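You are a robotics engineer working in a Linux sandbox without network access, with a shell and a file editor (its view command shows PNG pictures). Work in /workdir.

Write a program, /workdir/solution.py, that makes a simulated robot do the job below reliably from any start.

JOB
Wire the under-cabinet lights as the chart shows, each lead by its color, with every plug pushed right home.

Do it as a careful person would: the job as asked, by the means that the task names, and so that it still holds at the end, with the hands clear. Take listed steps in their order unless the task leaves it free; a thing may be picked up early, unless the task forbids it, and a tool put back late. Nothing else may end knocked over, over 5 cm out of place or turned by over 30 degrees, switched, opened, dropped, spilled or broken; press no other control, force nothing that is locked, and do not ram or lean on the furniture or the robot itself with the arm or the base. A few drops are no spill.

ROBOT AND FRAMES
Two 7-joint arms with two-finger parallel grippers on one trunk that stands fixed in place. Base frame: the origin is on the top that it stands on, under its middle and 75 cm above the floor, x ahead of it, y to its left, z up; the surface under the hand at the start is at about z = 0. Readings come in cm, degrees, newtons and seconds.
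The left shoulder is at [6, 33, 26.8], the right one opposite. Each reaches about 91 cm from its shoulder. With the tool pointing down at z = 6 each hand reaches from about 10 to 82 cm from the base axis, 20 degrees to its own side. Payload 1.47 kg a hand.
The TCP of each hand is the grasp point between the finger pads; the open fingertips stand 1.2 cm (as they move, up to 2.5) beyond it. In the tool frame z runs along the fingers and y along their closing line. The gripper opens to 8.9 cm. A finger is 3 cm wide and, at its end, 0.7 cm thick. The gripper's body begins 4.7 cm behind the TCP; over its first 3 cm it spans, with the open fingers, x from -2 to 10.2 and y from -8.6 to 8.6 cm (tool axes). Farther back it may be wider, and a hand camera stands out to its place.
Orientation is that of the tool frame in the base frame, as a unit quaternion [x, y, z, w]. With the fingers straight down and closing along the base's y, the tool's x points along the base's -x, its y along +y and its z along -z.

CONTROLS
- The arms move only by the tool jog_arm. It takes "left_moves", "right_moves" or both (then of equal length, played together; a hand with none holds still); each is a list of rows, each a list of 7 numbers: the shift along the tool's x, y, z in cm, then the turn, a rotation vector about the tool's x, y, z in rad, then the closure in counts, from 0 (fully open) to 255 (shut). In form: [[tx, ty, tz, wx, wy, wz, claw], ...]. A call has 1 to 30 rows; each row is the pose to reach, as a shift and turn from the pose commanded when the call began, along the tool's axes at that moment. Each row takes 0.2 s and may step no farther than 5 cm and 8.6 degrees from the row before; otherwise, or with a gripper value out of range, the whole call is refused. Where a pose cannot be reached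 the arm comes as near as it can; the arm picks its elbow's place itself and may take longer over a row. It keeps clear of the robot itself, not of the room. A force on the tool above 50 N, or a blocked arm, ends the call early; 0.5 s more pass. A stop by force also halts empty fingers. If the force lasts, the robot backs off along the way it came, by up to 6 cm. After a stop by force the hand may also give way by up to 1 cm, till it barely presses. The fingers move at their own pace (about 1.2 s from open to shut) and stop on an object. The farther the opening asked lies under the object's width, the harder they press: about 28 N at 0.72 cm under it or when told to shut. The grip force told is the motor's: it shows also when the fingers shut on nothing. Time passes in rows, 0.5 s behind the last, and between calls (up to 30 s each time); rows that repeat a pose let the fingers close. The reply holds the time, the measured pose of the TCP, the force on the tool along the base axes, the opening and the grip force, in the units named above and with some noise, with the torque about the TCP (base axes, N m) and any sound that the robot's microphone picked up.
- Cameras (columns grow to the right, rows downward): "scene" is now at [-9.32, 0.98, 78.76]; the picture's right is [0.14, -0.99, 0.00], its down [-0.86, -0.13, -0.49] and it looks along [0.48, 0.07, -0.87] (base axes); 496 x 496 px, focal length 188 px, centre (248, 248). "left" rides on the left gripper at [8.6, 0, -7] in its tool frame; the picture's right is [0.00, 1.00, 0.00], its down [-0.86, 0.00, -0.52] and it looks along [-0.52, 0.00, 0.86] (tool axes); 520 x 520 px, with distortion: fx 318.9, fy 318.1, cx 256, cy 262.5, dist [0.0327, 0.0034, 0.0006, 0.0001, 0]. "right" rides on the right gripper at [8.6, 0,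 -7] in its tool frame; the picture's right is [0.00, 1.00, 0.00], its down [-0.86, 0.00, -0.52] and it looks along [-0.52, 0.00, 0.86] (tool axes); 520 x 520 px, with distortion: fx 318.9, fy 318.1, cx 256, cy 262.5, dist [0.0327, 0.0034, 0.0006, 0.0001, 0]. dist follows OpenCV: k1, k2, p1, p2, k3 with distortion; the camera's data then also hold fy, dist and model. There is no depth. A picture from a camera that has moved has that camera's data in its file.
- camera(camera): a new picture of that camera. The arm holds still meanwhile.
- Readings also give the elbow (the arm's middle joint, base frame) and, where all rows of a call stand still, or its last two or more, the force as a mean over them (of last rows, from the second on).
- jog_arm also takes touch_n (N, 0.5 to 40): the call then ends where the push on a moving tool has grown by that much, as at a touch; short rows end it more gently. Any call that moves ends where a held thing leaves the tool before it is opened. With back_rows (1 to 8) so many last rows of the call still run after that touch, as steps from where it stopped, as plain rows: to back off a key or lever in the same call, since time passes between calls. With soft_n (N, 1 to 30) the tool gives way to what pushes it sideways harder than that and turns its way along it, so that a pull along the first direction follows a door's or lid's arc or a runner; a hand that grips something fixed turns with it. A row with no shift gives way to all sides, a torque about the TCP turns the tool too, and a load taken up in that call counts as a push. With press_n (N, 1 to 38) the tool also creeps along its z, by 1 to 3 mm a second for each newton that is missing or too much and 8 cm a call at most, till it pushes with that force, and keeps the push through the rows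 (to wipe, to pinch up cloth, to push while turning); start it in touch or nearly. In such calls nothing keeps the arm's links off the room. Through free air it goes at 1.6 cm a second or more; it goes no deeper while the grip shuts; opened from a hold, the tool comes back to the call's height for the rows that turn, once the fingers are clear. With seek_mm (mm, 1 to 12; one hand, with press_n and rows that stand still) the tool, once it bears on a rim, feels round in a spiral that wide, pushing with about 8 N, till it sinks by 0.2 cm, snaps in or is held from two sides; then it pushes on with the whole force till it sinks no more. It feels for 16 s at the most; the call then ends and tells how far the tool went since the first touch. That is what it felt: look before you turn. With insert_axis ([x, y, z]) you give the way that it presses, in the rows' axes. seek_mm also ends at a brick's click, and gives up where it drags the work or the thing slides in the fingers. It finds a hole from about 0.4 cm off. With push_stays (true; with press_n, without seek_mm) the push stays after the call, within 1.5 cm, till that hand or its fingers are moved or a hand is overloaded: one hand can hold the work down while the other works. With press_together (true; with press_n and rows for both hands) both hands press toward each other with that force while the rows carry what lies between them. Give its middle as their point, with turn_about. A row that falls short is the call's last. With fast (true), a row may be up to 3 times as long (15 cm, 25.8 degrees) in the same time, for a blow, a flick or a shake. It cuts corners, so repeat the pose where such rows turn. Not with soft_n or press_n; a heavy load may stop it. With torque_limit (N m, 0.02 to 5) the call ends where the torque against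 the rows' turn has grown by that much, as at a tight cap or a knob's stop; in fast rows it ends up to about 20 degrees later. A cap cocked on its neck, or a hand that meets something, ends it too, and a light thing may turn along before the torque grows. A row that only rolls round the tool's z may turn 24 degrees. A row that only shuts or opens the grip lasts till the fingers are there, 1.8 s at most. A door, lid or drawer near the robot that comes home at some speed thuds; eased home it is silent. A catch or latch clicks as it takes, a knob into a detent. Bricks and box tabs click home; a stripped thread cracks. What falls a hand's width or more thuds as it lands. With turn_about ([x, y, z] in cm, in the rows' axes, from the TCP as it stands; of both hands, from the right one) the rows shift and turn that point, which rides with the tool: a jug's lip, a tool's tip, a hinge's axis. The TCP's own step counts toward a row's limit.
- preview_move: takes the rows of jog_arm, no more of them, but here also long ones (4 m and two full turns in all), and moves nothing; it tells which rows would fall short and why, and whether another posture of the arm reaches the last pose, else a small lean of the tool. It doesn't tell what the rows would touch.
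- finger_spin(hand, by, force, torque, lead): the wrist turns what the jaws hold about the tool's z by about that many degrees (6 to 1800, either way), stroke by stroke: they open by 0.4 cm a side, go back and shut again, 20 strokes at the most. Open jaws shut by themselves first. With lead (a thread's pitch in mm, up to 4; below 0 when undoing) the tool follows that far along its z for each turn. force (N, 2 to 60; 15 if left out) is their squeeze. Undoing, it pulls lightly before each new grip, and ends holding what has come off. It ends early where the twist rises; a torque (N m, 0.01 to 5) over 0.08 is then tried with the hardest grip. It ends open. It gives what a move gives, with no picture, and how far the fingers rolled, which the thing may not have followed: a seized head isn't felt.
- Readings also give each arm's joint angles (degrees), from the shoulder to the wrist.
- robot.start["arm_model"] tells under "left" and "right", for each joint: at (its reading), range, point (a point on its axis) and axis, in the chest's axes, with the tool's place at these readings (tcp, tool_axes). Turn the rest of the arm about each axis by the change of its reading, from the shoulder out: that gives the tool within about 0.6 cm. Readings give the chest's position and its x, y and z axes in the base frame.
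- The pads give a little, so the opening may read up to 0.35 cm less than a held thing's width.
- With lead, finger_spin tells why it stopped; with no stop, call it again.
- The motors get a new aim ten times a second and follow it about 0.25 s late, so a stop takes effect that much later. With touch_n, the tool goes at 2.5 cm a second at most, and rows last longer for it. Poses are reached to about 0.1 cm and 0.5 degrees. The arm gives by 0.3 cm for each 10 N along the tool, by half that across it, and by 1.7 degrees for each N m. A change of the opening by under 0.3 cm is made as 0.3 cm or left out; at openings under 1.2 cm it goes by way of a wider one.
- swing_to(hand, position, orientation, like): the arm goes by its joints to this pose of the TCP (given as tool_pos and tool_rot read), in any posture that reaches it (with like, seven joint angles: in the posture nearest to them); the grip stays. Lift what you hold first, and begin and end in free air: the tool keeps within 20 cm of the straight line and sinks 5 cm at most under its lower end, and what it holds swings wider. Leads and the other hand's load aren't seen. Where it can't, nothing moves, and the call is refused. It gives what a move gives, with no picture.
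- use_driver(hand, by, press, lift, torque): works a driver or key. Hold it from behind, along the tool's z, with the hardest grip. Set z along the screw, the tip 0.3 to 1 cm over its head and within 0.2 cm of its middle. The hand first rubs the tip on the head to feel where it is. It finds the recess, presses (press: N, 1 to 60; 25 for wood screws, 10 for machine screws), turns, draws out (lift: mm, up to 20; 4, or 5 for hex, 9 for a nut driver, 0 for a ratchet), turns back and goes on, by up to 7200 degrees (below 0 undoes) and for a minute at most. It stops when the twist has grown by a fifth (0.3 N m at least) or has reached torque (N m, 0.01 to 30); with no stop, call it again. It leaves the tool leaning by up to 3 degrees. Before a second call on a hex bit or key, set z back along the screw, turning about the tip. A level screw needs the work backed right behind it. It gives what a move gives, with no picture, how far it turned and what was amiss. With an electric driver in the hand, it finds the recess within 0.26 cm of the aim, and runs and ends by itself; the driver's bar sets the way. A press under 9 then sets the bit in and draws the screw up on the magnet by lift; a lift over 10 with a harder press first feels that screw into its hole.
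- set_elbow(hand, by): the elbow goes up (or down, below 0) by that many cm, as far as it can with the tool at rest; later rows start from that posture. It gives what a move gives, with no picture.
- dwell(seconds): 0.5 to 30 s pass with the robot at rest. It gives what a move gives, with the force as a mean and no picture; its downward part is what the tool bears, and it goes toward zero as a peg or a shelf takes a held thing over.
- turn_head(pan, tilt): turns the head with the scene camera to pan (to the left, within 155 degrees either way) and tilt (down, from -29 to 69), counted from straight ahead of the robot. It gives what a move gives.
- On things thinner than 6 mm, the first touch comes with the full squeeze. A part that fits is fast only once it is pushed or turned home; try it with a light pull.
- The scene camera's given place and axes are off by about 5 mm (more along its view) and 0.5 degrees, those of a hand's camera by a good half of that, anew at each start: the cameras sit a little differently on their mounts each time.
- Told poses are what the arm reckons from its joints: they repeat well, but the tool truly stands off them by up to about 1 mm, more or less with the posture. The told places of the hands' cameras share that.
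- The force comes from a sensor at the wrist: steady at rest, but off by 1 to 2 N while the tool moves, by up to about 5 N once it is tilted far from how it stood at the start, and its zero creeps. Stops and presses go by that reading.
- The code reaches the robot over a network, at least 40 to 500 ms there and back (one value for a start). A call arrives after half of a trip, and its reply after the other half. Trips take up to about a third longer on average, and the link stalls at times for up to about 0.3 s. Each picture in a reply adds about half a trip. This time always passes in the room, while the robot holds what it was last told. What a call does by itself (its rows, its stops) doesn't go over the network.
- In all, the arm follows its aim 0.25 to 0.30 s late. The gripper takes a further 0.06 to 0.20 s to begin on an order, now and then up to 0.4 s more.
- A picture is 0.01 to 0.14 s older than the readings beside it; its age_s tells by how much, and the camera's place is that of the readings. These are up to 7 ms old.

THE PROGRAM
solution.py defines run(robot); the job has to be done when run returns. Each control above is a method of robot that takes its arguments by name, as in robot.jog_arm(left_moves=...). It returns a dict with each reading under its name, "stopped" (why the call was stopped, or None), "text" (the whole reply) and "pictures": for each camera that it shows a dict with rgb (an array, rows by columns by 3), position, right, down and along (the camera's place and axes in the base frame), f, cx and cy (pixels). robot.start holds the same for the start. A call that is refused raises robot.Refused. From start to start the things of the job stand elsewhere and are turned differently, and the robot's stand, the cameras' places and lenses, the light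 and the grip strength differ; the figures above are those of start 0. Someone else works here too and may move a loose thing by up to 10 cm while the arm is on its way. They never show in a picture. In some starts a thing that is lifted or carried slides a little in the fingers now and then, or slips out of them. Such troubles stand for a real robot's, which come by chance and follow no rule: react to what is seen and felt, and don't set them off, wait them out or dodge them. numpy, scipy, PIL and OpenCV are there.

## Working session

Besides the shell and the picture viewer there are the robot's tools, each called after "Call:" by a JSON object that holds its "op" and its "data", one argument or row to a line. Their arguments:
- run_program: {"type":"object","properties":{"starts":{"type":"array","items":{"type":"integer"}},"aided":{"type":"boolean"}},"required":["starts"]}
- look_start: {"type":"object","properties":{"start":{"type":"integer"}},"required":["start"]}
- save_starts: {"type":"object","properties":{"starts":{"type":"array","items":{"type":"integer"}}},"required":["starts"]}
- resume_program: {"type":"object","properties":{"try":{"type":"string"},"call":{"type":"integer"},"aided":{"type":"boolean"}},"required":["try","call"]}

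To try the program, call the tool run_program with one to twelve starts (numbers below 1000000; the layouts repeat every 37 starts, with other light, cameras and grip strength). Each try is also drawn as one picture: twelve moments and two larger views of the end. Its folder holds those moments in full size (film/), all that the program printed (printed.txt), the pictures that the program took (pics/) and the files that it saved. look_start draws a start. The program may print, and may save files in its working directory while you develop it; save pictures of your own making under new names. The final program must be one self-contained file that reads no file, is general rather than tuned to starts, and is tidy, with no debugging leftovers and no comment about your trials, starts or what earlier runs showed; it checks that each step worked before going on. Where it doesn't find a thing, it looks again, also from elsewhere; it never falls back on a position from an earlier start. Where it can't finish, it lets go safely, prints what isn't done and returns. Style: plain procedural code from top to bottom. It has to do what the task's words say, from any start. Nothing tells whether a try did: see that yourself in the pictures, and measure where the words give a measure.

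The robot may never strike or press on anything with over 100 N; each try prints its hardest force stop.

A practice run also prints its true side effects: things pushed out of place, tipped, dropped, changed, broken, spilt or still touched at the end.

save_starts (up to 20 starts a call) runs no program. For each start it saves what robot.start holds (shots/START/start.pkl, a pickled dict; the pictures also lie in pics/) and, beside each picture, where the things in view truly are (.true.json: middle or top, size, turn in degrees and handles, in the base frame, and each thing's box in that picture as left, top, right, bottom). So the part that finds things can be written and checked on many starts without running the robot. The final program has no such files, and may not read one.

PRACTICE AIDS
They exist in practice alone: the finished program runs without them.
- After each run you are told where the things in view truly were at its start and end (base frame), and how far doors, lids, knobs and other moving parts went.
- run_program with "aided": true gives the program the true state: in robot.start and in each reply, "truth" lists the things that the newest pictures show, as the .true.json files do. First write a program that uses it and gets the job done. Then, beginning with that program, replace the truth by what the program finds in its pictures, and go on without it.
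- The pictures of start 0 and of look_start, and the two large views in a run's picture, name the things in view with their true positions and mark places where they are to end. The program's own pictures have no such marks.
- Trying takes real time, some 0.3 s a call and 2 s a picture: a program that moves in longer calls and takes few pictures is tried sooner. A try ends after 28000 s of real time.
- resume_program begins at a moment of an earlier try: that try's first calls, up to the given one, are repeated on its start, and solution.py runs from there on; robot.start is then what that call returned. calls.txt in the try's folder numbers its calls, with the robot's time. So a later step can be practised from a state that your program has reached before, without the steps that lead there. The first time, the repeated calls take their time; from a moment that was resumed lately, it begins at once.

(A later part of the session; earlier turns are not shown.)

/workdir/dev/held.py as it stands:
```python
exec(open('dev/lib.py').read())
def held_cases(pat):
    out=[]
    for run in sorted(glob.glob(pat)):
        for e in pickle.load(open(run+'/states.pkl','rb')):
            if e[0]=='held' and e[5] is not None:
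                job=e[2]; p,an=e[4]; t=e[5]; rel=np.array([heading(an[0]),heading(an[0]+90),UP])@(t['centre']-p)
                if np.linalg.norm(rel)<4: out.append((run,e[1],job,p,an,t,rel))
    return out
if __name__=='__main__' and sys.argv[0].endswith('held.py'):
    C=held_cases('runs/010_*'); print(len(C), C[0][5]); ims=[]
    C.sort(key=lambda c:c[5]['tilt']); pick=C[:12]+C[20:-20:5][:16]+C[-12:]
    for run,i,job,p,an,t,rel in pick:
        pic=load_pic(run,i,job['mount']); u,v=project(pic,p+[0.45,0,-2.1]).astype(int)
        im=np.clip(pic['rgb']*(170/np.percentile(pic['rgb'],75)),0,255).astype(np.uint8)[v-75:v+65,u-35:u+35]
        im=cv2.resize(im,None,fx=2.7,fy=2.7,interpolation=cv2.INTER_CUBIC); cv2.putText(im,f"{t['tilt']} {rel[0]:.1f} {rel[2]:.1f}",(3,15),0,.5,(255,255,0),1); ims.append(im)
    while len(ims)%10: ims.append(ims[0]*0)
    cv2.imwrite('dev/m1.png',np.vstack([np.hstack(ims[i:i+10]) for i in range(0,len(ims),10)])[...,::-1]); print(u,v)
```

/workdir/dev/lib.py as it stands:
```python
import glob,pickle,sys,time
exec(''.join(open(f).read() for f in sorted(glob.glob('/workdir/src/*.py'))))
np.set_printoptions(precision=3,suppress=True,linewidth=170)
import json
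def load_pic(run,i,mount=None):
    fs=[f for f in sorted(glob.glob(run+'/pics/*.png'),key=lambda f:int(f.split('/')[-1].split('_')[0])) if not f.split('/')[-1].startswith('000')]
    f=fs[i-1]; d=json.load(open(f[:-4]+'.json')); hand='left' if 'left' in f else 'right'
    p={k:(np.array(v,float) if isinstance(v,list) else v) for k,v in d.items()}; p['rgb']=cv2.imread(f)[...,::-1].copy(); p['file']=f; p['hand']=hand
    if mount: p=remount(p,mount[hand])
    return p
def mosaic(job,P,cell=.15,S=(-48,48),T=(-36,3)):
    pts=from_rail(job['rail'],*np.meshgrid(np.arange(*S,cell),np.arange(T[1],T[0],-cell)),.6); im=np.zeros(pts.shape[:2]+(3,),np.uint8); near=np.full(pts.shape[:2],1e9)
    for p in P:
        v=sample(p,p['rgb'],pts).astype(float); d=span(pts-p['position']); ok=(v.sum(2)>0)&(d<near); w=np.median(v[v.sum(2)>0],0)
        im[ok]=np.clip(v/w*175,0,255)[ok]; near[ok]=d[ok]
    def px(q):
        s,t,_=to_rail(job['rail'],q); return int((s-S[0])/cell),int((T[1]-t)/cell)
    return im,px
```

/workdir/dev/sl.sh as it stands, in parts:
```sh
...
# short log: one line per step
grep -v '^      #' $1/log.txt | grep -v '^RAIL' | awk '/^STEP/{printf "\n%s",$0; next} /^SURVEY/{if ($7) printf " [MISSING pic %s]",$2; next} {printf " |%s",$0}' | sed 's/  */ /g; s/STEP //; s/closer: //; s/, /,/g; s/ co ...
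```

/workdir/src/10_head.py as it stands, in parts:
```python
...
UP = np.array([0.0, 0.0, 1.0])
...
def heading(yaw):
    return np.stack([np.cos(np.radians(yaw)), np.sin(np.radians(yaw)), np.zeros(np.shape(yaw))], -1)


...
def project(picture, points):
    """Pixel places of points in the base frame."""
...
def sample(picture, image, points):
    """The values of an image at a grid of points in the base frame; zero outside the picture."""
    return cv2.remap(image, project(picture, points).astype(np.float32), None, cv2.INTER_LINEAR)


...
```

View /workdir/dev/m1.png

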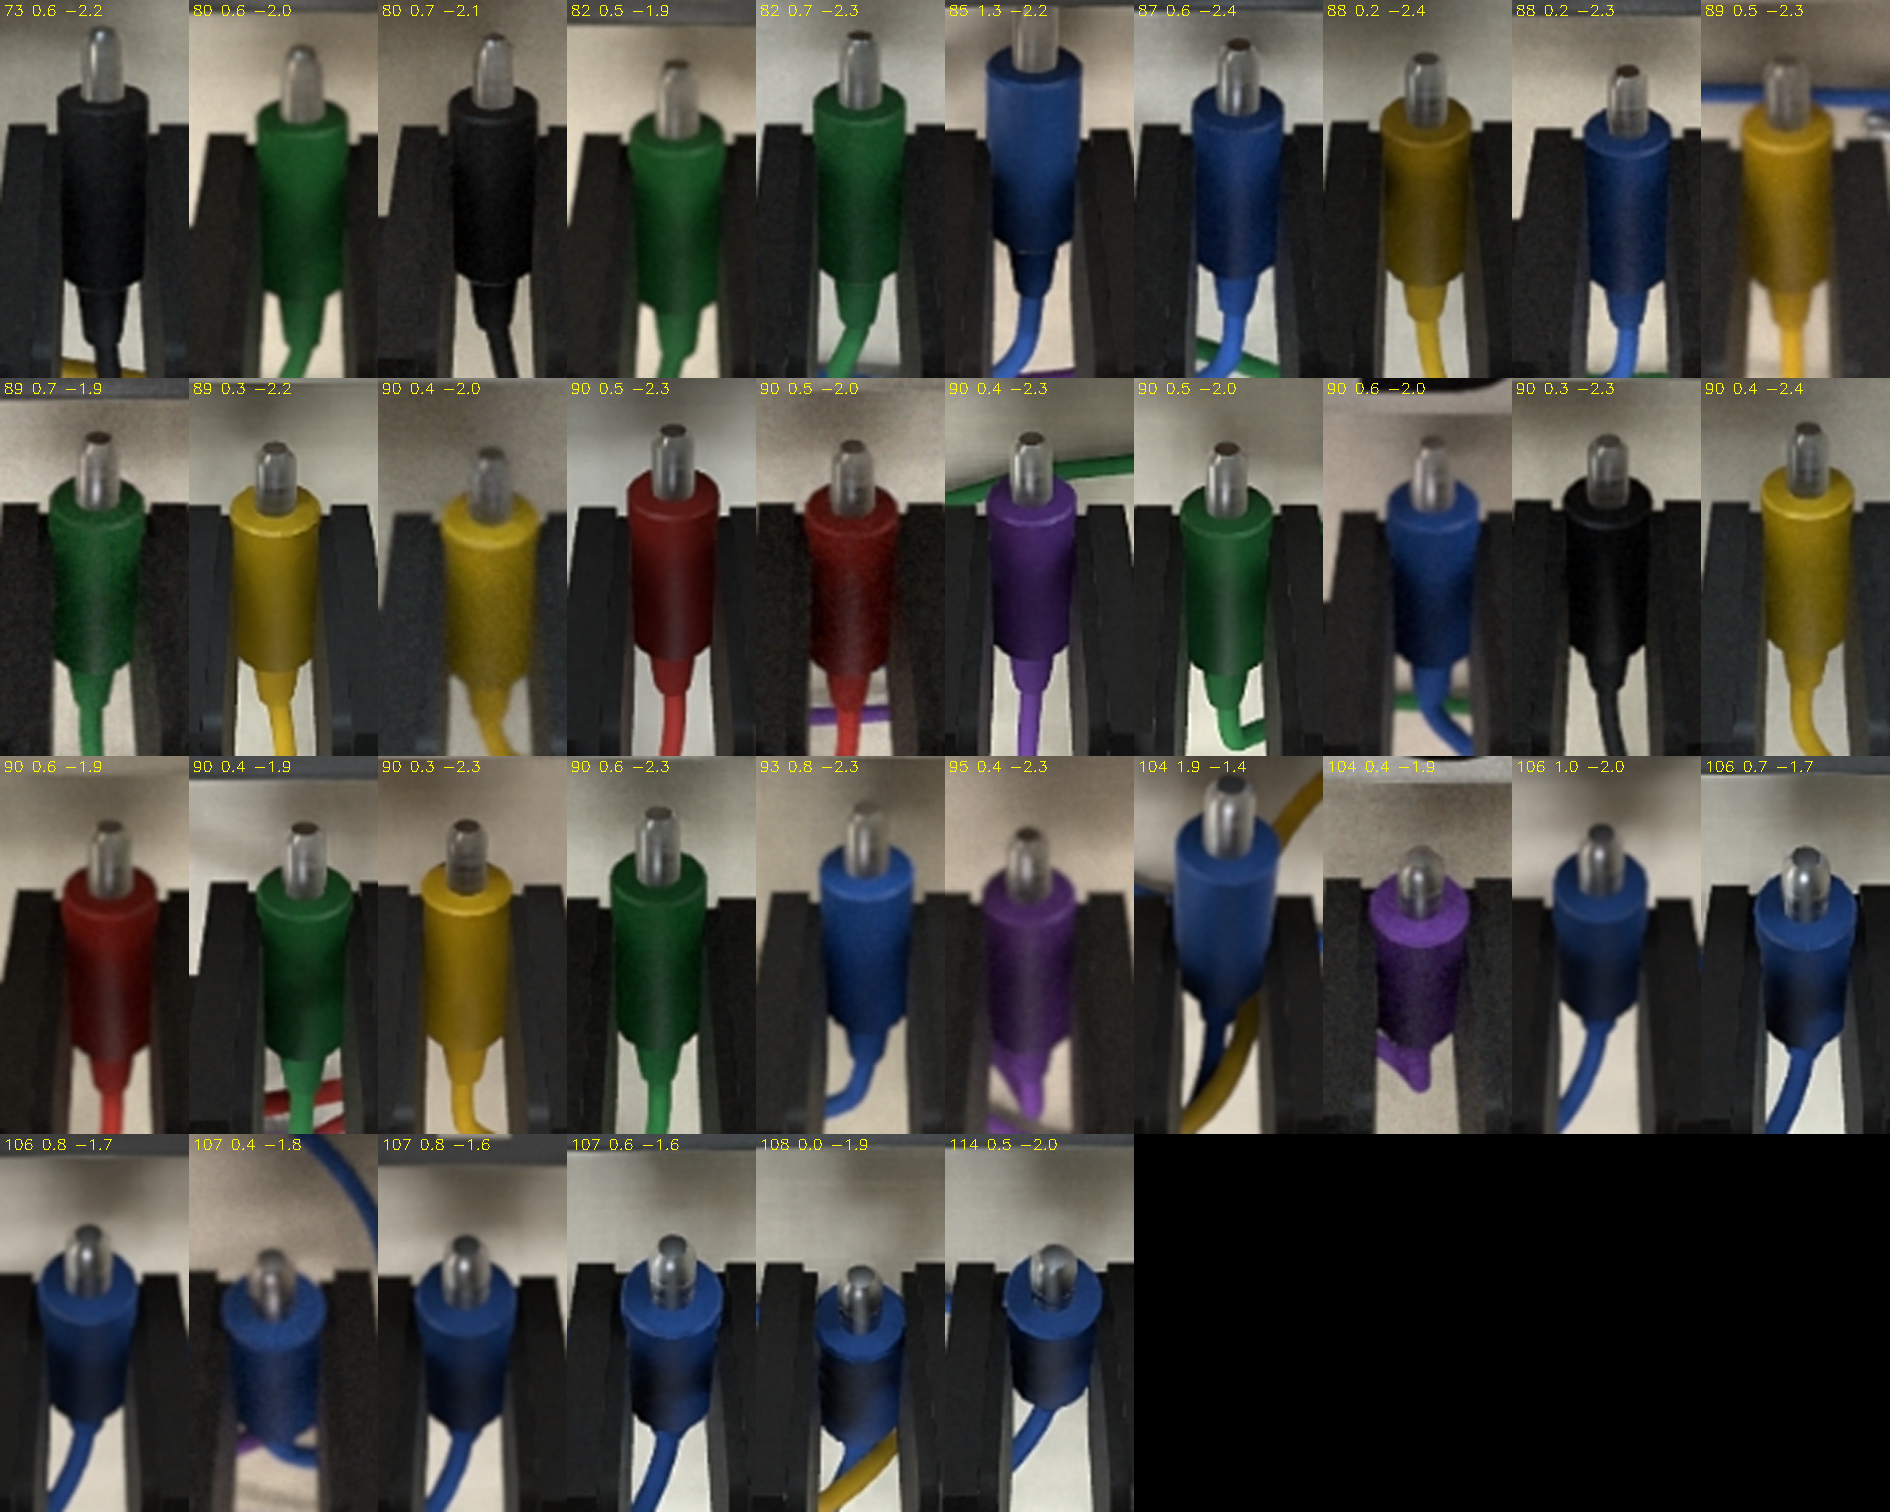

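```bash
cd /workdir && cat > dev/t_held.py <<'E'
exec(open('dev/held.py').read())
def held_pose(picture, position, yaw, expected, prm):
    UF,UB,UT,wt,sa,sh,d=prm
    image = np.log(cv2.GaussianBlur(picture["rgb"].min(2).astype(np.float32), (0, 0), 0.8) + 40)
    arcs = [(UF, -0.6, np.linspace(35, 68, 6), d), (UB, 0.6, np.linspace(38, 58, 6), -d), (UT, -0.2, np.linspace(5, 60, wt), d)]
    u, v, w, out = np.array([(u, abs(r) * np.sin(a) * side, r * np.cos(a), out) for u, r, angles, out in arcs for a in np.radians(angles) for side in (1, -1)]).T
    axes=np.array([heading(yaw),heading(yaw+90),UP])
    def score(x):
        ahead, aside, up, pitch = x[:, :, None]
        c, s = np.cos(np.radians(pitch)), np.sin(np.radians(pitch))
        vals=[sample(picture,image,position+np.stack([ahead+uu*c-w*s,aside+v+0*c,up+uu*s+w*c],-1)@axes) for uu in (u+out,u-out)]
        contrast=np.clip(vals[0]-vals[1],0,None).mean(1)
        rest=expected[1]+1.3*np.abs(s[:,0])
        return contrast-0.01*(((ahead[:,0]-expected[0])/sa)**2+((up[:,0]-rest)/sh)**2)**.5-0.01*(aside[:,0]/.1)**2
    best=np.array([expected[0]+.3,0,expected[1]+.2,0]); sp=np.array([1.2,.08,.6,30])
    for n in ((31,3,5,25),(9,5,9,9),(9,5,9,9),(9,5,9,9)):
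        g=np.stack(np.meshgrid(*[np.linspace(b-r,b+r,k) for b,r,k in zip(best,sp,n)])).reshape(4,-1)
        sc=score(g); best=g[:,sc.argmax()]; sp=sp*[.3,.6,.5,.2] if n[0]>9 else sp*.45
    return best,sc.max()
C=held_cases('runs/010_*'); import re
D=[]
for run,i,job,p,an,t,rel in C:
    txt=open(run+'/log.txt').read(); k=txt.index('picture %d '%i); h=float(re.findall(r'take: True ([\d.]+)',txt[:k])[-1])
    D.append((load_pic(run,i,job['mount']),p,an[0],(0.45,0.6-h-.03),t,rel,run[9:],i))
def ev(prm,show=False):
    E=[]
    for pic,p,yaw,ex,t,rel,run,i in D:
        b,sc=held_pose(pic,p,yaw,ex,prm); tp=t['tilt']-90
        tipe=b[2]+2.3*np.sin(np.radians(b[3]))-rel[2]-2.3*np.sin(np.radians(tp)); E.append([b[0]-rel[0],b[1],b[2]-rel[2],b[3]-tp,tipe])
        if show and (abs(tp)>2 or abs(E[-1][3])>3.5 or abs(tipe)>.25): print(run,i,t['name'],tp,rel.round(2),np.round(E[-1],2),round(sc,2))
    E=np.array(E); print(prm,'med',np.median(E,0),'std',E.std(0),'max',np.abs(E).max(0))
if __name__=='__main__':
    t0=time.time(); ev((1.33,-1.23,2.3,3,.3,.2,.07),True); print((time.time()-t0)/len(D))
E
python dev/t_held.py
```

```text
98 {'name': 'black plug', 'centre': [39.1, 29.4, 4.4], 'size': [1.2, 1.2, 4.6], 'yaw': -90.0, 'tilt': 90, 'foot_top_z': [3.7, 5.0]}
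255 321
start0 25 black plug 0 [ 0.55  0.04 -1.96] [  1.19  -0.16   0.77 -26.69  -0.26] 0.41
start0 35 purple plug 0 [ 0.71  0.01 -1.95] [  1.07   0.06   0.82 -27.58  -0.25] 0.41
start0 39 purple plug 5 [ 0.42  0.04 -2.27] [ -0.35   0.15   0.02 -20.08  -0.77] 0.3
start0 49 black plug 0 [ 0.36 -0.01 -1.92] [  0.84  -0.13   0.76 -36.3   -0.6 ] 0.23
start0 53 red plug 0 [ 0.32 -0.02 -2.28] [  0.15   0.1    0.52 -39.24  -0.94] 0.27
start0 57 red plug 0 [ 0.48  0.03 -1.88] [  0.36   0.13   0.1  -24.92  -0.87] 0.43
start0 61 yellow plug -1 [ 0.47  0.03 -2.33] [  0.14   0.12  -0.06 -32.31  -1.29] 0.41
start0 65 yellow plug 0 [ 0.4  -0.02 -1.97] [  0.8   -0.16   0.38 -26.92  -0.66] 0.32
start0 69 blue plug 17 [ 0.38  0.01 -1.83] [ -0.66   0.16  -0.35 -23.17  -1.27] 0.28
start0 76 green plug 0 [ 0.44  0.04 -2.  ] [ -0.12   0.14   0.34 -17.44  -0.35] 0.3
start0 80 blue plug 1 [ 0.6   0.05 -2.44] [-0.55  0.16 -0.51 -1.89 -0.58] 0.43
start13 29 blue plug 0 [ 0.32 -0.02 -2.02] [-0.17 -0.08 -0.24 -0.92 -0.28] 0.54
start13 33 blue plug 14 [ 1.85 -0.07 -1.4 ] [-0.68  0.07 -0.82 -8.32 -1.15] 0.33
start13 37 blue plug 18 [ 0.   -0.01 -1.91] [ 0.05 -0.09 -0.04  1.02 -0.  ] 0.33
start13 41 yellow plug 0 [ 0.6  -0.04 -1.93] [-0.33 -0.09 -0.42 -3.35 -0.55] 0.63
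start13 45 yellow plug 0 [ 0.72  0.   -1.9 ] [-0.6   0.12 -0.55 -3.94 -0.7 ] 0.62
start13 49 blue plug 16 [ 0.98 -0.04 -2.  ] [-0.44  0.11 -0.45  0.35 -0.44] 0.47
start13 53 blue plug 17 [ 0.77 -0.01 -1.64] [-0.36  0.12 -0.27 -0.2  -0.28] 0.46
start13 57 blue plug 17 [ 0.65  0.03 -1.64] [-0.15 -0.1  -0.21 -0.32 -0.22] 0.47
start13 61 blue plug 16 [ 0.71 -0.01 -1.67] [-0.13 -0.1  -0.2   0.   -0.2 ] 0.54
start13 68 blue plug 24 [ 0.46  0.02 -2.04] [  0.86  -0.09  -0.04 -44.09  -1.77] 0.39
start13 75 blue plug 16 [ 0.82  0.02 -1.68] [-0.42  0.13 -0.43 -0.13 -0.44] 0.47
start13 88 red plug 0 [ 0.53 -0.02 -2.31] [-0.2  -0.12 -0.25 -0.31 -0.26] 0.86
start13 92 green plug 0 [ 0.32 -0.04 -1.92] [-0.5   0.13 -0.47 -2.58 -0.57] 0.63
start13 102 black plug 0 [ 0.45  0.   -1.99] [-0.62  0.08 -0.52 -3.76 -0.67] 0.71
start13 112 black plug 0 [ 0.24 -0.02 -2.1 ] [-0.52  0.11 -0.47 -1.78 -0.54] 0.67
start16 28 red plug 0 [ 0.61 -0.06 -2.02] [-0.29  0.05 -0.41 -1.76 -0.48] 0.69
start16 32 red plug 0 [ 0.49 -0.05 -2.  ] [-0.31  0.02 -0.4  -1.3  -0.45] 0.71
start16 40 purple plug 14 [ 0.38 -0.07 -1.87] [  1.48   0.07   0.6  -32.29  -0.68] 0.3
start16 44 green plug -1 [ 0.68 -0.08 -1.93] [-0.27  0.03 -0.33 -0.61 -0.35] 0.71
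start16 48 green plug 0 [ 0.37 -0.06 -1.97] [-0.27  0.05 -0.4  -1.33 -0.45] 0.66
start16 52 yellow plug 0 [ 0.42 -0.16 -1.9 ] [-0.59 -0.07 -0.52 -2.93 -0.64] 0.58
start16 59 yellow plug 0 [ 0.72 -0.05 -1.91] [-0.7   0.02 -0.52 -2.74 -0.63] 0.5
start16 63 blue plug 0 [ 0.67 -0.11 -2.08] [ -0.6   -0.    -0.77 -13.26  -1.29] 0.59
start16 76 black plug 1 [ 0.46 -0.07 -1.96] [-0.36  0.04 -0.45 -2.68 -0.56] 0.63
start25 26 purple plug 0 [ 0.41 -0.02 -2.34] [  0.24   0.13  -0.11 -21.5   -0.95] 0.49
start25 30 red plug 0 [ 0.51 -0.04 -2.02] [-0.67  0.03 -0.55 -2.61 -0.65] 0.61
start25 37 red plug 0 [ 0.51  0.03 -1.91] [-0.24  0.11 -0.44 -2.87 -0.56] 0.83
start25 45 black plug 0 [ 0.34 -0.03 -2.62] [-0.72  0.02 -0.56 -2.47 -0.66] 0.58
start25 49 yellow plug -1 [ 0.3   0.03 -2.16] [-0.17  0.13 -0.35 -0.76 -0.38] 0.72
start25 56 yellow plug 0 [ 0.63 -0.02 -1.98] [-0.62  0.06 -0.42 -0.67 -0.45] 0.44
start25 60 black plug -1 [ 0.53 -0.09 -2.41] [-0.67  0.01 -0.62 -2.2  -0.71] 0.62
start25 64 green plug 0 [ 0.49  0.   -1.98] [-0.19  0.08 -0.29 -0.89 -0.32] 0.79
start25 68 green plug 1 [ 0.37 -0.04 -2.34] [-0.19  0.12 -0.34 -1.17 -0.39] 0.82
start25 72 blue plug 0 [ 0.66 -0.04 -2.3 ] [-0.12  0.08 -0.28 -0.08 -0.29] 0.7
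start25 82 blue plug 0 [ 0.54 -0.05 -2.31] [  0.48   0.13   0.12 -23.68  -0.8 ] 0.56
start25 86 blue plug 0 [ 0.35  0.   -2.31] [-0.16  0.12 -0.38 -0.91 -0.42] 0.71
start3 30 blue plug 0 [ 0.49  0.04 -2.  ] [ -0.13  -0.04   0.57 -32.11  -0.65] 0.33
start3 34 blue plug 0 [ 0.63 -0.04 -1.96] [  0.93  -0.16   0.47 -24.76  -0.5 ] 0.41
start3 38 red plug 0 [ 0.36 -0.07 -1.95] [-0.08  0.02 -0.37 -1.52 -0.43] 0.64
start3 48 green plug 0 [ 0.43 -0.05 -1.95] [  1.03  -0.16   0.63 -25.91  -0.38] 0.32
start3 52 green plug 0 [ 0.67 -0.   -2.08] [-0.56 -0.16 -0.53 -2.72 -0.64] 0.57
start3 56 red plug 0 [ 0.46 -0.03 -2.02] [-0.18  0.05 -0.45 -1.59 -0.51] 0.7
start3 60 black plug 0 [ 0.29 -0.02 -2.27] [-0.11  0.   -0.38 -0.11 -0.38] 0.66
start3 67 black plug 0 [ 0.45 -0.04 -1.88] [-0.13  0.   -0.38 -0.28 -0.39] 0.65
start3 71 yellow plug 0 [ 0.41 -0.05 -1.97] [-0.1   0.04 -0.34 -0.85 -0.37] 0.58
start3 78 yellow plug 0 [ 0.3  -0.   -1.99] [-0.06  0.02 -0.31  0.26 -0.3 ] 0.54
start31 22 green plug 0 [ 0.36 -0.03 -1.98] [-0.39 -0.16 -0.34  0.28 -0.33] 0.56
start31 34 green plug -8 [ 0.55 -0.05 -1.89] [  0.27   0.09   0.9  -29.44  -0.18] 0.35
start31 41 yellow plug -2 [ 0.21  0.13 -2.44] [-0.36 -0.1  -0.54 -0.78 -0.57] 0.74
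start31 51 yellow plug 0 [ 0.42  0.1  -2.39] [-0.24 -0.13 -0.4   0.37 -0.39] 0.58
start31 55 black plug 0 [ 0.31  0.13 -2.05] [-0.31 -0.11 -0.39 -0.39 -0.41] 0.79
start31 59 green plug -10 [ 0.58 -0.08 -2.02] [ -0.47  -0.16  -0.58 -13.08  -1.09] 0.56
start31 63 green plug -8 [ 0.71  0.13 -2.29] [-0.46 -0.09 -0.49 -2.56 -0.59] 0.82
start31 67 green plug 0 [ 0.5  -0.07 -2.5 ] [-0.57 -0.16 -0.66 -5.59 -0.88] 0.54
start31 71 green plug 0 [ 0.32  0.02 -2.  ] [-0.53 -0.16 -0.63 -4.61 -0.82] 0.56
start31 78 blue plug -3 [ 0.6   0.19 -2.43] [-0.51 -0.09 -0.52 -1.39 -0.57] 0.8
start31 88 black plug -17 [ 0.58  0.15 -2.16] [-0.2  -0.09 -0.39 -1.57 -0.45] 0.79
start31 92 black plug 0 [ 0.14  0.13 -2.06] [-0.27 -0.12 -0.4   1.24 -0.35] 0.73
start31 114 blue plug 3 [ 0.77 -0.06 -2.28] [  0.12  -0.16  -0.12 -26.7   -1.16] 0.3
start31 118 red plug 0 [ 0.59  0.03 -1.93] [-0.59 -0.16 -0.6  -4.08 -0.76] 0.6
start31 125 red plug 0 [ 0.38 -0.05 -1.9 ] [-0.51 -0.16 -0.51 -2.22 -0.59] 0.56
start8 25 red plug 0 [ 0.34  0.05 -2.05] [ 0.09 -0.16  0.08  4.02  0.24] 0.56
start8 29 purple plug 0 [ 0.5   0.05 -2.08] [-0.18 -0.16 -0.31 -0.2  -0.32] 0.48
start8 33 red plug 0 [ 0.43 -0.01 -2.17] [  1.02  -0.16   0.5  -27.1   -0.55] 0.43
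start8 37 blue plug -1 [ 0.57  0.02 -2.05] [  1.12  -0.11   0.69 -27.87  -0.38] 0.42
start8 41 blue plug -5 [ 1.26  0.03 -2.16] [ -0.21   0.14  -0.48 -22.74  -1.35] 0.65
start8 69 green plug 0 [ 0.4  -0.04 -1.89] [  0.1   -0.03   0.55 -38.11  -0.87] 0.36
start8 73 green plug 0 [ 0.56 -0.01 -2.29] [  0.15  -0.16  -0.28 -23.94  -1.21] 0.35
start8 77 black plug 0 [ 0.38  0.   -2.03] [ 0.32 -0.16  0.23  6.52  0.5 ] 0.49
start8 84 black plug 0 [ 0.46 -0.06 -1.99] [-0.13  0.12 -0.32  0.13 -0.31] 0.75
start8 88 yellow plug 0 [ 0.4   0.05 -2.15] [  0.5   -0.16   0.84 -26.33  -0.18] 0.57
start8 98 yellow plug 0 [ 0.31 -0.07 -2.29] [-0.23  0.12 -0.25 -0.1  -0.25] 0.63
start8 102 purple plug 0 [ 0.5   0.04 -1.98] [ -0.06   0.07   0.39 -17.7   -0.31] 0.27
start9 25 yellow plug 0 [ 0.33  0.05 -1.9 ] [ -0.22  -0.03   0.02 -38.94  -1.43] 0.2
start9 29 blue plug -2 [ 0.24  0.05 -2.32] [ -0.33   0.02   0.17 -35.42  -1.15] 0.27
start9 33 green plug 0 [ 0.27  0.06 -1.95] [  0.63  -0.16   1.   -37.11  -0.39] 0.35
start9 40 blue plug 0 [ 0.48  0.04 -2.01] [-0.54  0.07 -0.4  -1.37 -0.46] 0.67
start9 44 green plug 0 [ 0.65 -0.01 -2.28] [-0.47  0.07 -0.29  0.03 -0.29] 0.66
start9 55 red plug 0 [ 0.67  0.06 -2.39] [ -0.79   0.04   0.31 -20.09  -0.48] 0.19
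start9 59 purple plug 0 [ 0.72 -0.05 -1.96] [-0.57  0.04 -0.35 -1.08 -0.4 ] 0.6
start9 84 purple plug 1 [ 0.63  0.04 -2.41] [ -0.85   0.01   0.11 -11.4   -0.34] 0.26
start9 94 yellow plug -1 [ 0.49 -0.02 -2.07] [  1.1   -0.16   0.71 -30.65  -0.45] 0.25
start9 122 black plug -10 [ 0.72 -0.03 -2.09] [-0.33  0.07  0.01 22.32  0.9 ] 0.16
start9 126 black plug 0 [ 0.17  0.02 -1.95] [  0.36   0.03   0.6  -32.39  -0.63] 0.33
start9 133 black plug 0 [ 0.25 -0.   -2.1 ] [ -0.08  -0.04   0.31 -17.58  -0.38] 0.28
(1.33, -1.23, 2.3, 3, 0.3, 0.2, 0.07) med [-0.201  0.019 -0.315 -2.595 -0.456] std [ 0.506  0.109  0.44  13.751  0.379] max [ 1.477  0.159  0.999 44.086  1.77 ]
0.08145275407907915
```

```bash
cd /workdir && cat > dev/t_held2.py <<'E'
import sys; sys.argv[0]='x'
exec(open('dev/held.py').read())
C=held_cases('runs/010_*'); import re
C.sort(key=lambda c:c[5]['tilt']); pick=C[:8]+C[20:-20:5][:14]+C[-8:]
ims=[]
for run,i,job,p,an,t,rel in pick:
    pic=load_pic(run,i,job['mount']); axes=np.array([heading(an[0]),heading(an[0]+90),UP]); th=np.radians(t['tilt']-90); c,s=np.cos(th),np.sin(th)
    u,v=project(pic,p+[0.45,0,-2.1]).astype(int)
    im=np.clip(pic['rgb']*(170/np.percentile(pic['rgb'],75)),0,255).astype(np.uint8)[v-75:v+65,u-26:u+26]; K=3.6
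    im=cv2.resize(im,None,fx=K,fy=K,interpolation=cv2.INTER_CUBIC)
    for uu,r in ((1.35,.6),(-1.25,.6),(2.3,.2)):
        for a in np.radians(np.arange(0,360,15)):
            w=r*np.cos(a); q=p+np.array([rel[0]+uu*c-w*s,r*np.sin(a),rel[2]+uu*s+w*c])@axes
            x,y=(project(pic,q)-[u-26,v-75]+.5)*K; cv2.circle(im,(int(x),int(y)),1,(255,0,255),-1)
    cv2.putText(im,f"{run[14:]}:{i} {t['tilt']}",(3,15),0,.5,(255,255,0),1); ims.append(im)
cv2.imwrite('dev/m1.png',np.vstack([np.hstack(ims[i:i+10]) for i in range(0,len(ims),10)])[...,::-1])
E
python dev/t_held2.py; grep RAIL runs/010_*/log.txt | cut -c1-260
```

```text
runs/010_start0/log.txt:RAIL [42.39, 6.08, 0.0] -0.06 {'left': [0.005, -0.004, 0.412, -0.0, 0.002, 0.001], 'right': [0.111, 0.087, 0.373, 0.003, -0.006, 0.001]} {'left': 31, 'right': 30}
runs/010_start13/log.txt:RAIL [42.49, -13.82, 0.0] -0.03 {'left': [-0.04, 0.216, -0.19, -0.004, -0.002, -0.003], 'right': [-0.006, 0.112, 0.066, -0.001, -0.001, 0.002]} {'left': 24, 'right': 24}
runs/010_start16/log.txt:RAIL [42.45, -3.72, 0.0] 0.26 {'left': [-0.157, 0.233, 0.56, -0.0, 0.002, -0.006], 'right': [-0.404, 0.002, 0.102, -0.0, -0.004, -0.002]} {'left': 29, 'right': 23}
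runs/010_start25/log.txt:RAIL [42.43, -3.85, 0.0] -0.21 {'left': [-0.035, -0.157, 0.055, 0.001, 0.0, -0.007], 'right': [-0.04, -0.039, -0.206, -0.003, -0.003, 0.002]} {'left': 29, 'right': 29}
runs/010_start3/log.txt:RAIL [42.53, -3.9, 0.0] 0.13 {'left': [-0.035, -0.334, -0.036, -0.001, 0.004, -0.006], 'right': [-0.023, -0.093, -0.152, 0.002, -0.0, -0.002]} {'left': 30, 'right': 27}
runs/010_start31/log.txt:RAIL [42.52, -3.79, 0.0] 0.11 {'left': [-0.033, -0.015, 0.32, 0.011, 0.003, 0.004], 'right': [0.232, 0.164, 0.177, -0.002, -0.001, -0.006]} {'left': 20, 'right': 11}
runs/010_start8/log.txt:RAIL [42.53, -13.88, 0.0] 0.0 {'left': [-0.218, -0.059, 0.165, -0.005, 0.001, 0.002], 'right': [0.022, 0.038, 0.151, 0.002, -0.003, 0.001]} {'left': 24, 'right': 22}
runs/010_start9/log.txt:RAIL [42.33, 16.04, 0.0] 0.1 {'left': [0.186, -0.247, -0.251, -0.005, -0.0, -0.002], 'right': [-0.17, -0.209, 0.55, 0.003, -0.0, 0.0]} {'left': 27, 'right': 28}Traceback (most recent call last):
  File "/workdir/dev/t_held2.py", line 16, in <module>
    cv2.imwrite('dev/m1.png',np.vstack([np.hstack(ims[i:i+10]) for i in range(0,len(ims),10)])[...,::-1])
                             ~~~~~~~~~^^^^^^^^^^^^^^^^^^^^^^^^^^^^^^^^^^^^^^^^^^^^^^^^^^^^^^^^
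    return _nx.concatenate(arrs, 0, dtype=dtype, casting=casting)
           ~~~~~~~~~~~~~~~^^^^^^^^^^^^^^^^^^^^^^^^^^^^^^^^^^^^^^^
ValueError: all the input array dimensions except for the concatenation axis must match exactly, but along dimension 1, the array at index 0 has size 1870 and the array at index 2 has size 1496
```

View /workdir/dev/m1.png

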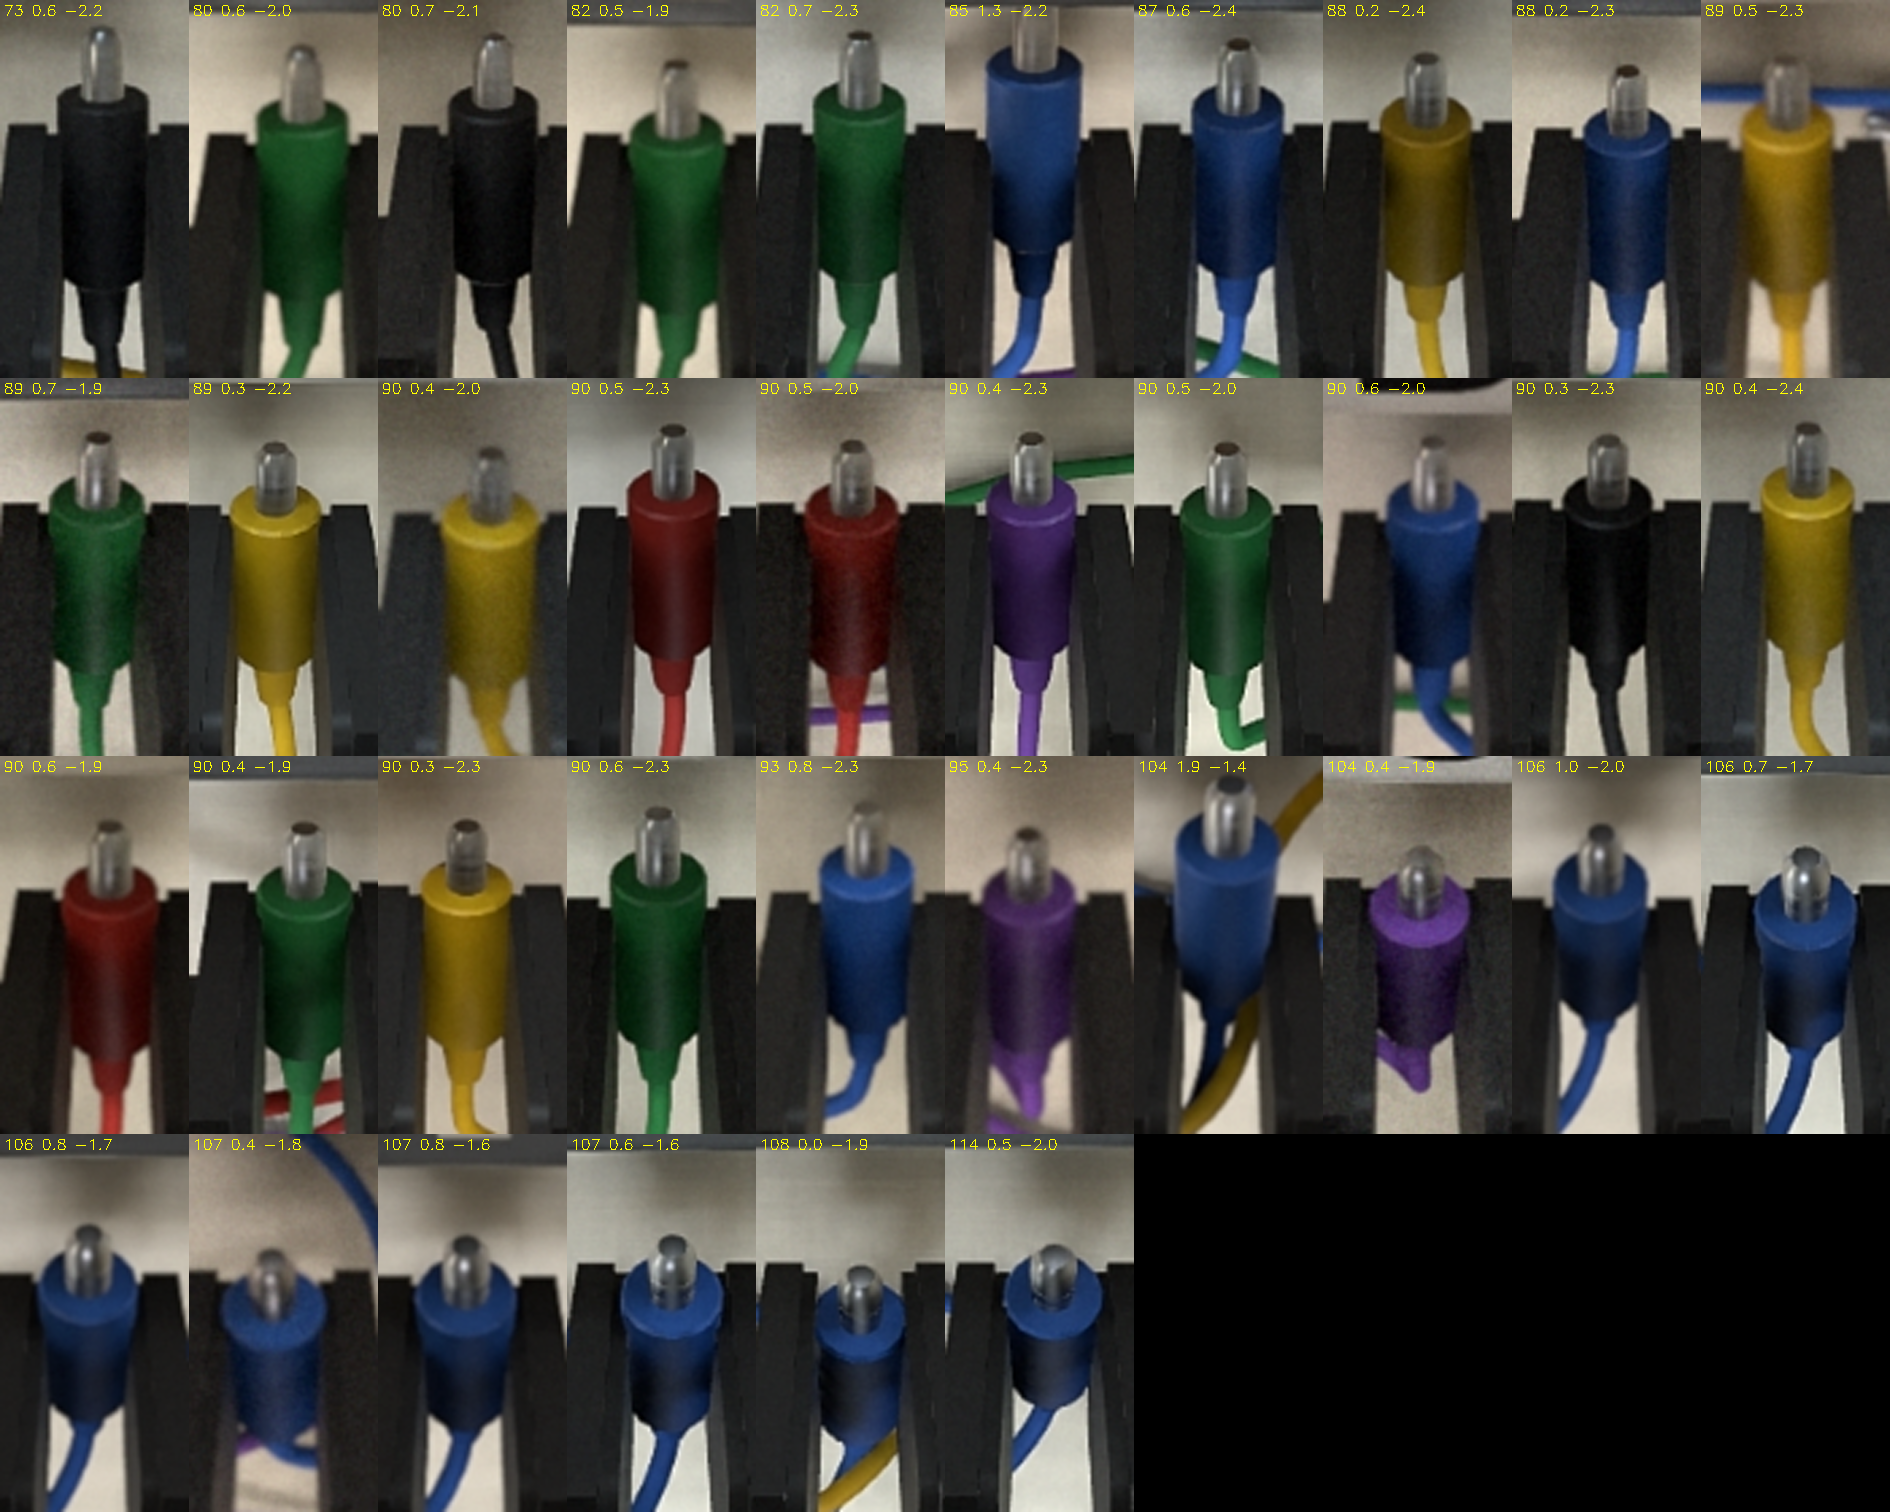

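```bash
cd /workdir && sed -i 's/^cv2.imwrite/while len(ims)%10: ims.append(ims[0]*0)\ncv2.imwrite/' dev/t_held2.py && python dev/t_held2.py
```

```text
(no output)
```

View /workdir/dev/m1.png

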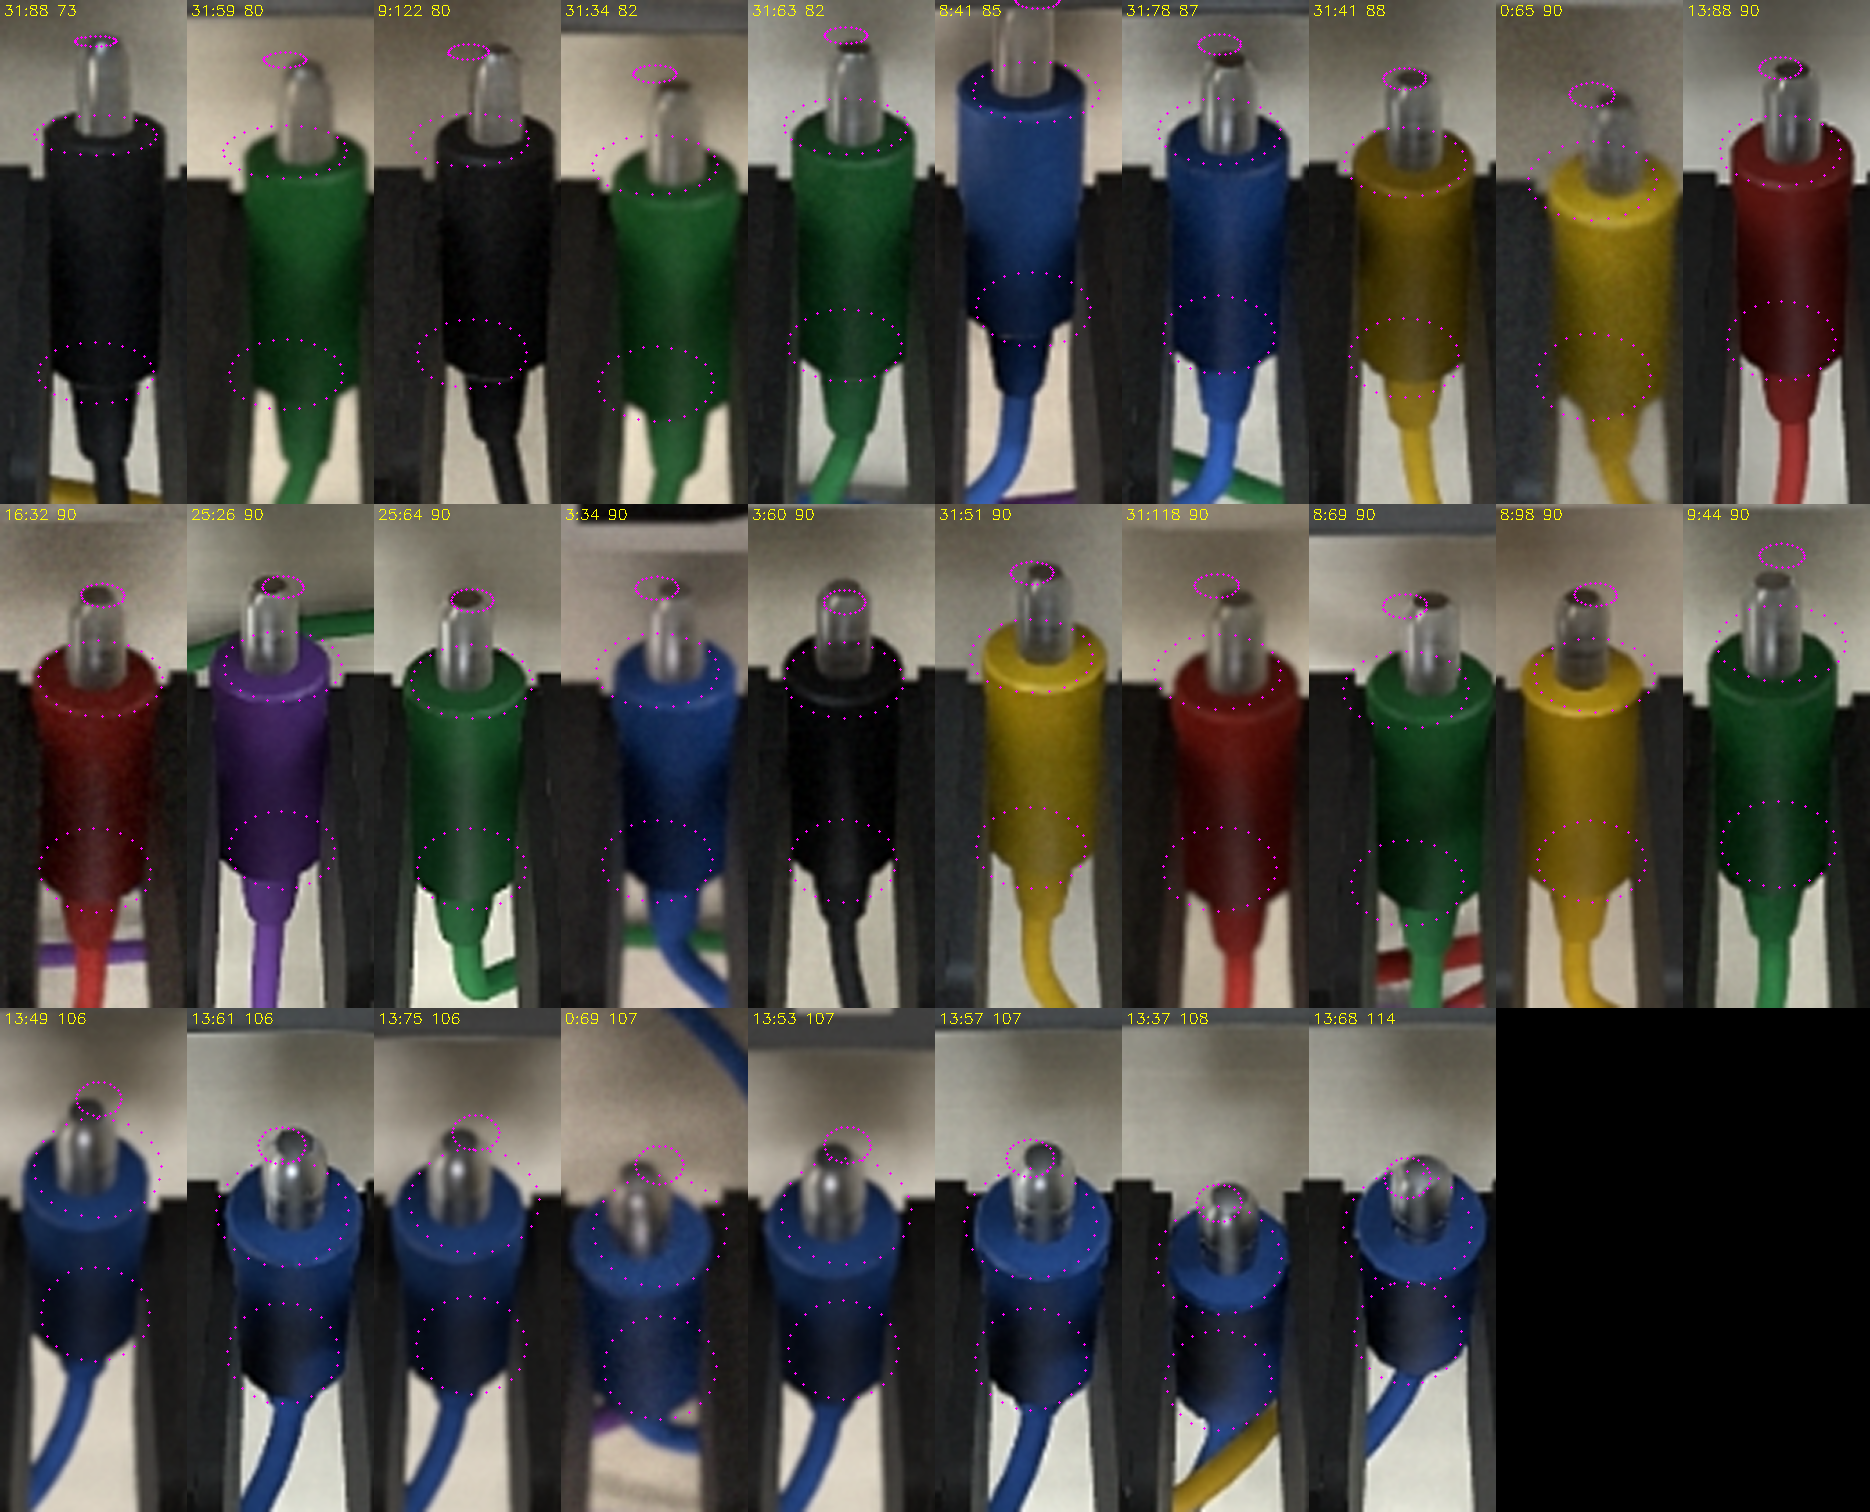

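```bash
cd /workdir && cat > dev/t_fing.py <<'E'
exec(open('dev/lib.py').read())
ims=[]
for run,ids in (('runs/010_start31',(2,4,9,15)),('runs/010_start9',(3,8,13,18))):
    for i in ids:
        im=load_pic(run,i)['rgb']; im=np.clip(im*(190/np.percentile(im,75)),0,255).astype(np.uint8); ims.append(im[150:])
cv2.imwrite('dev/m1.png',np.vstack([np.hstack(ims[i:i+4]) for i in range(0,len(ims),4)])[...,::-1])
E
python dev/t_fing.py
```

```text
(no output)
```

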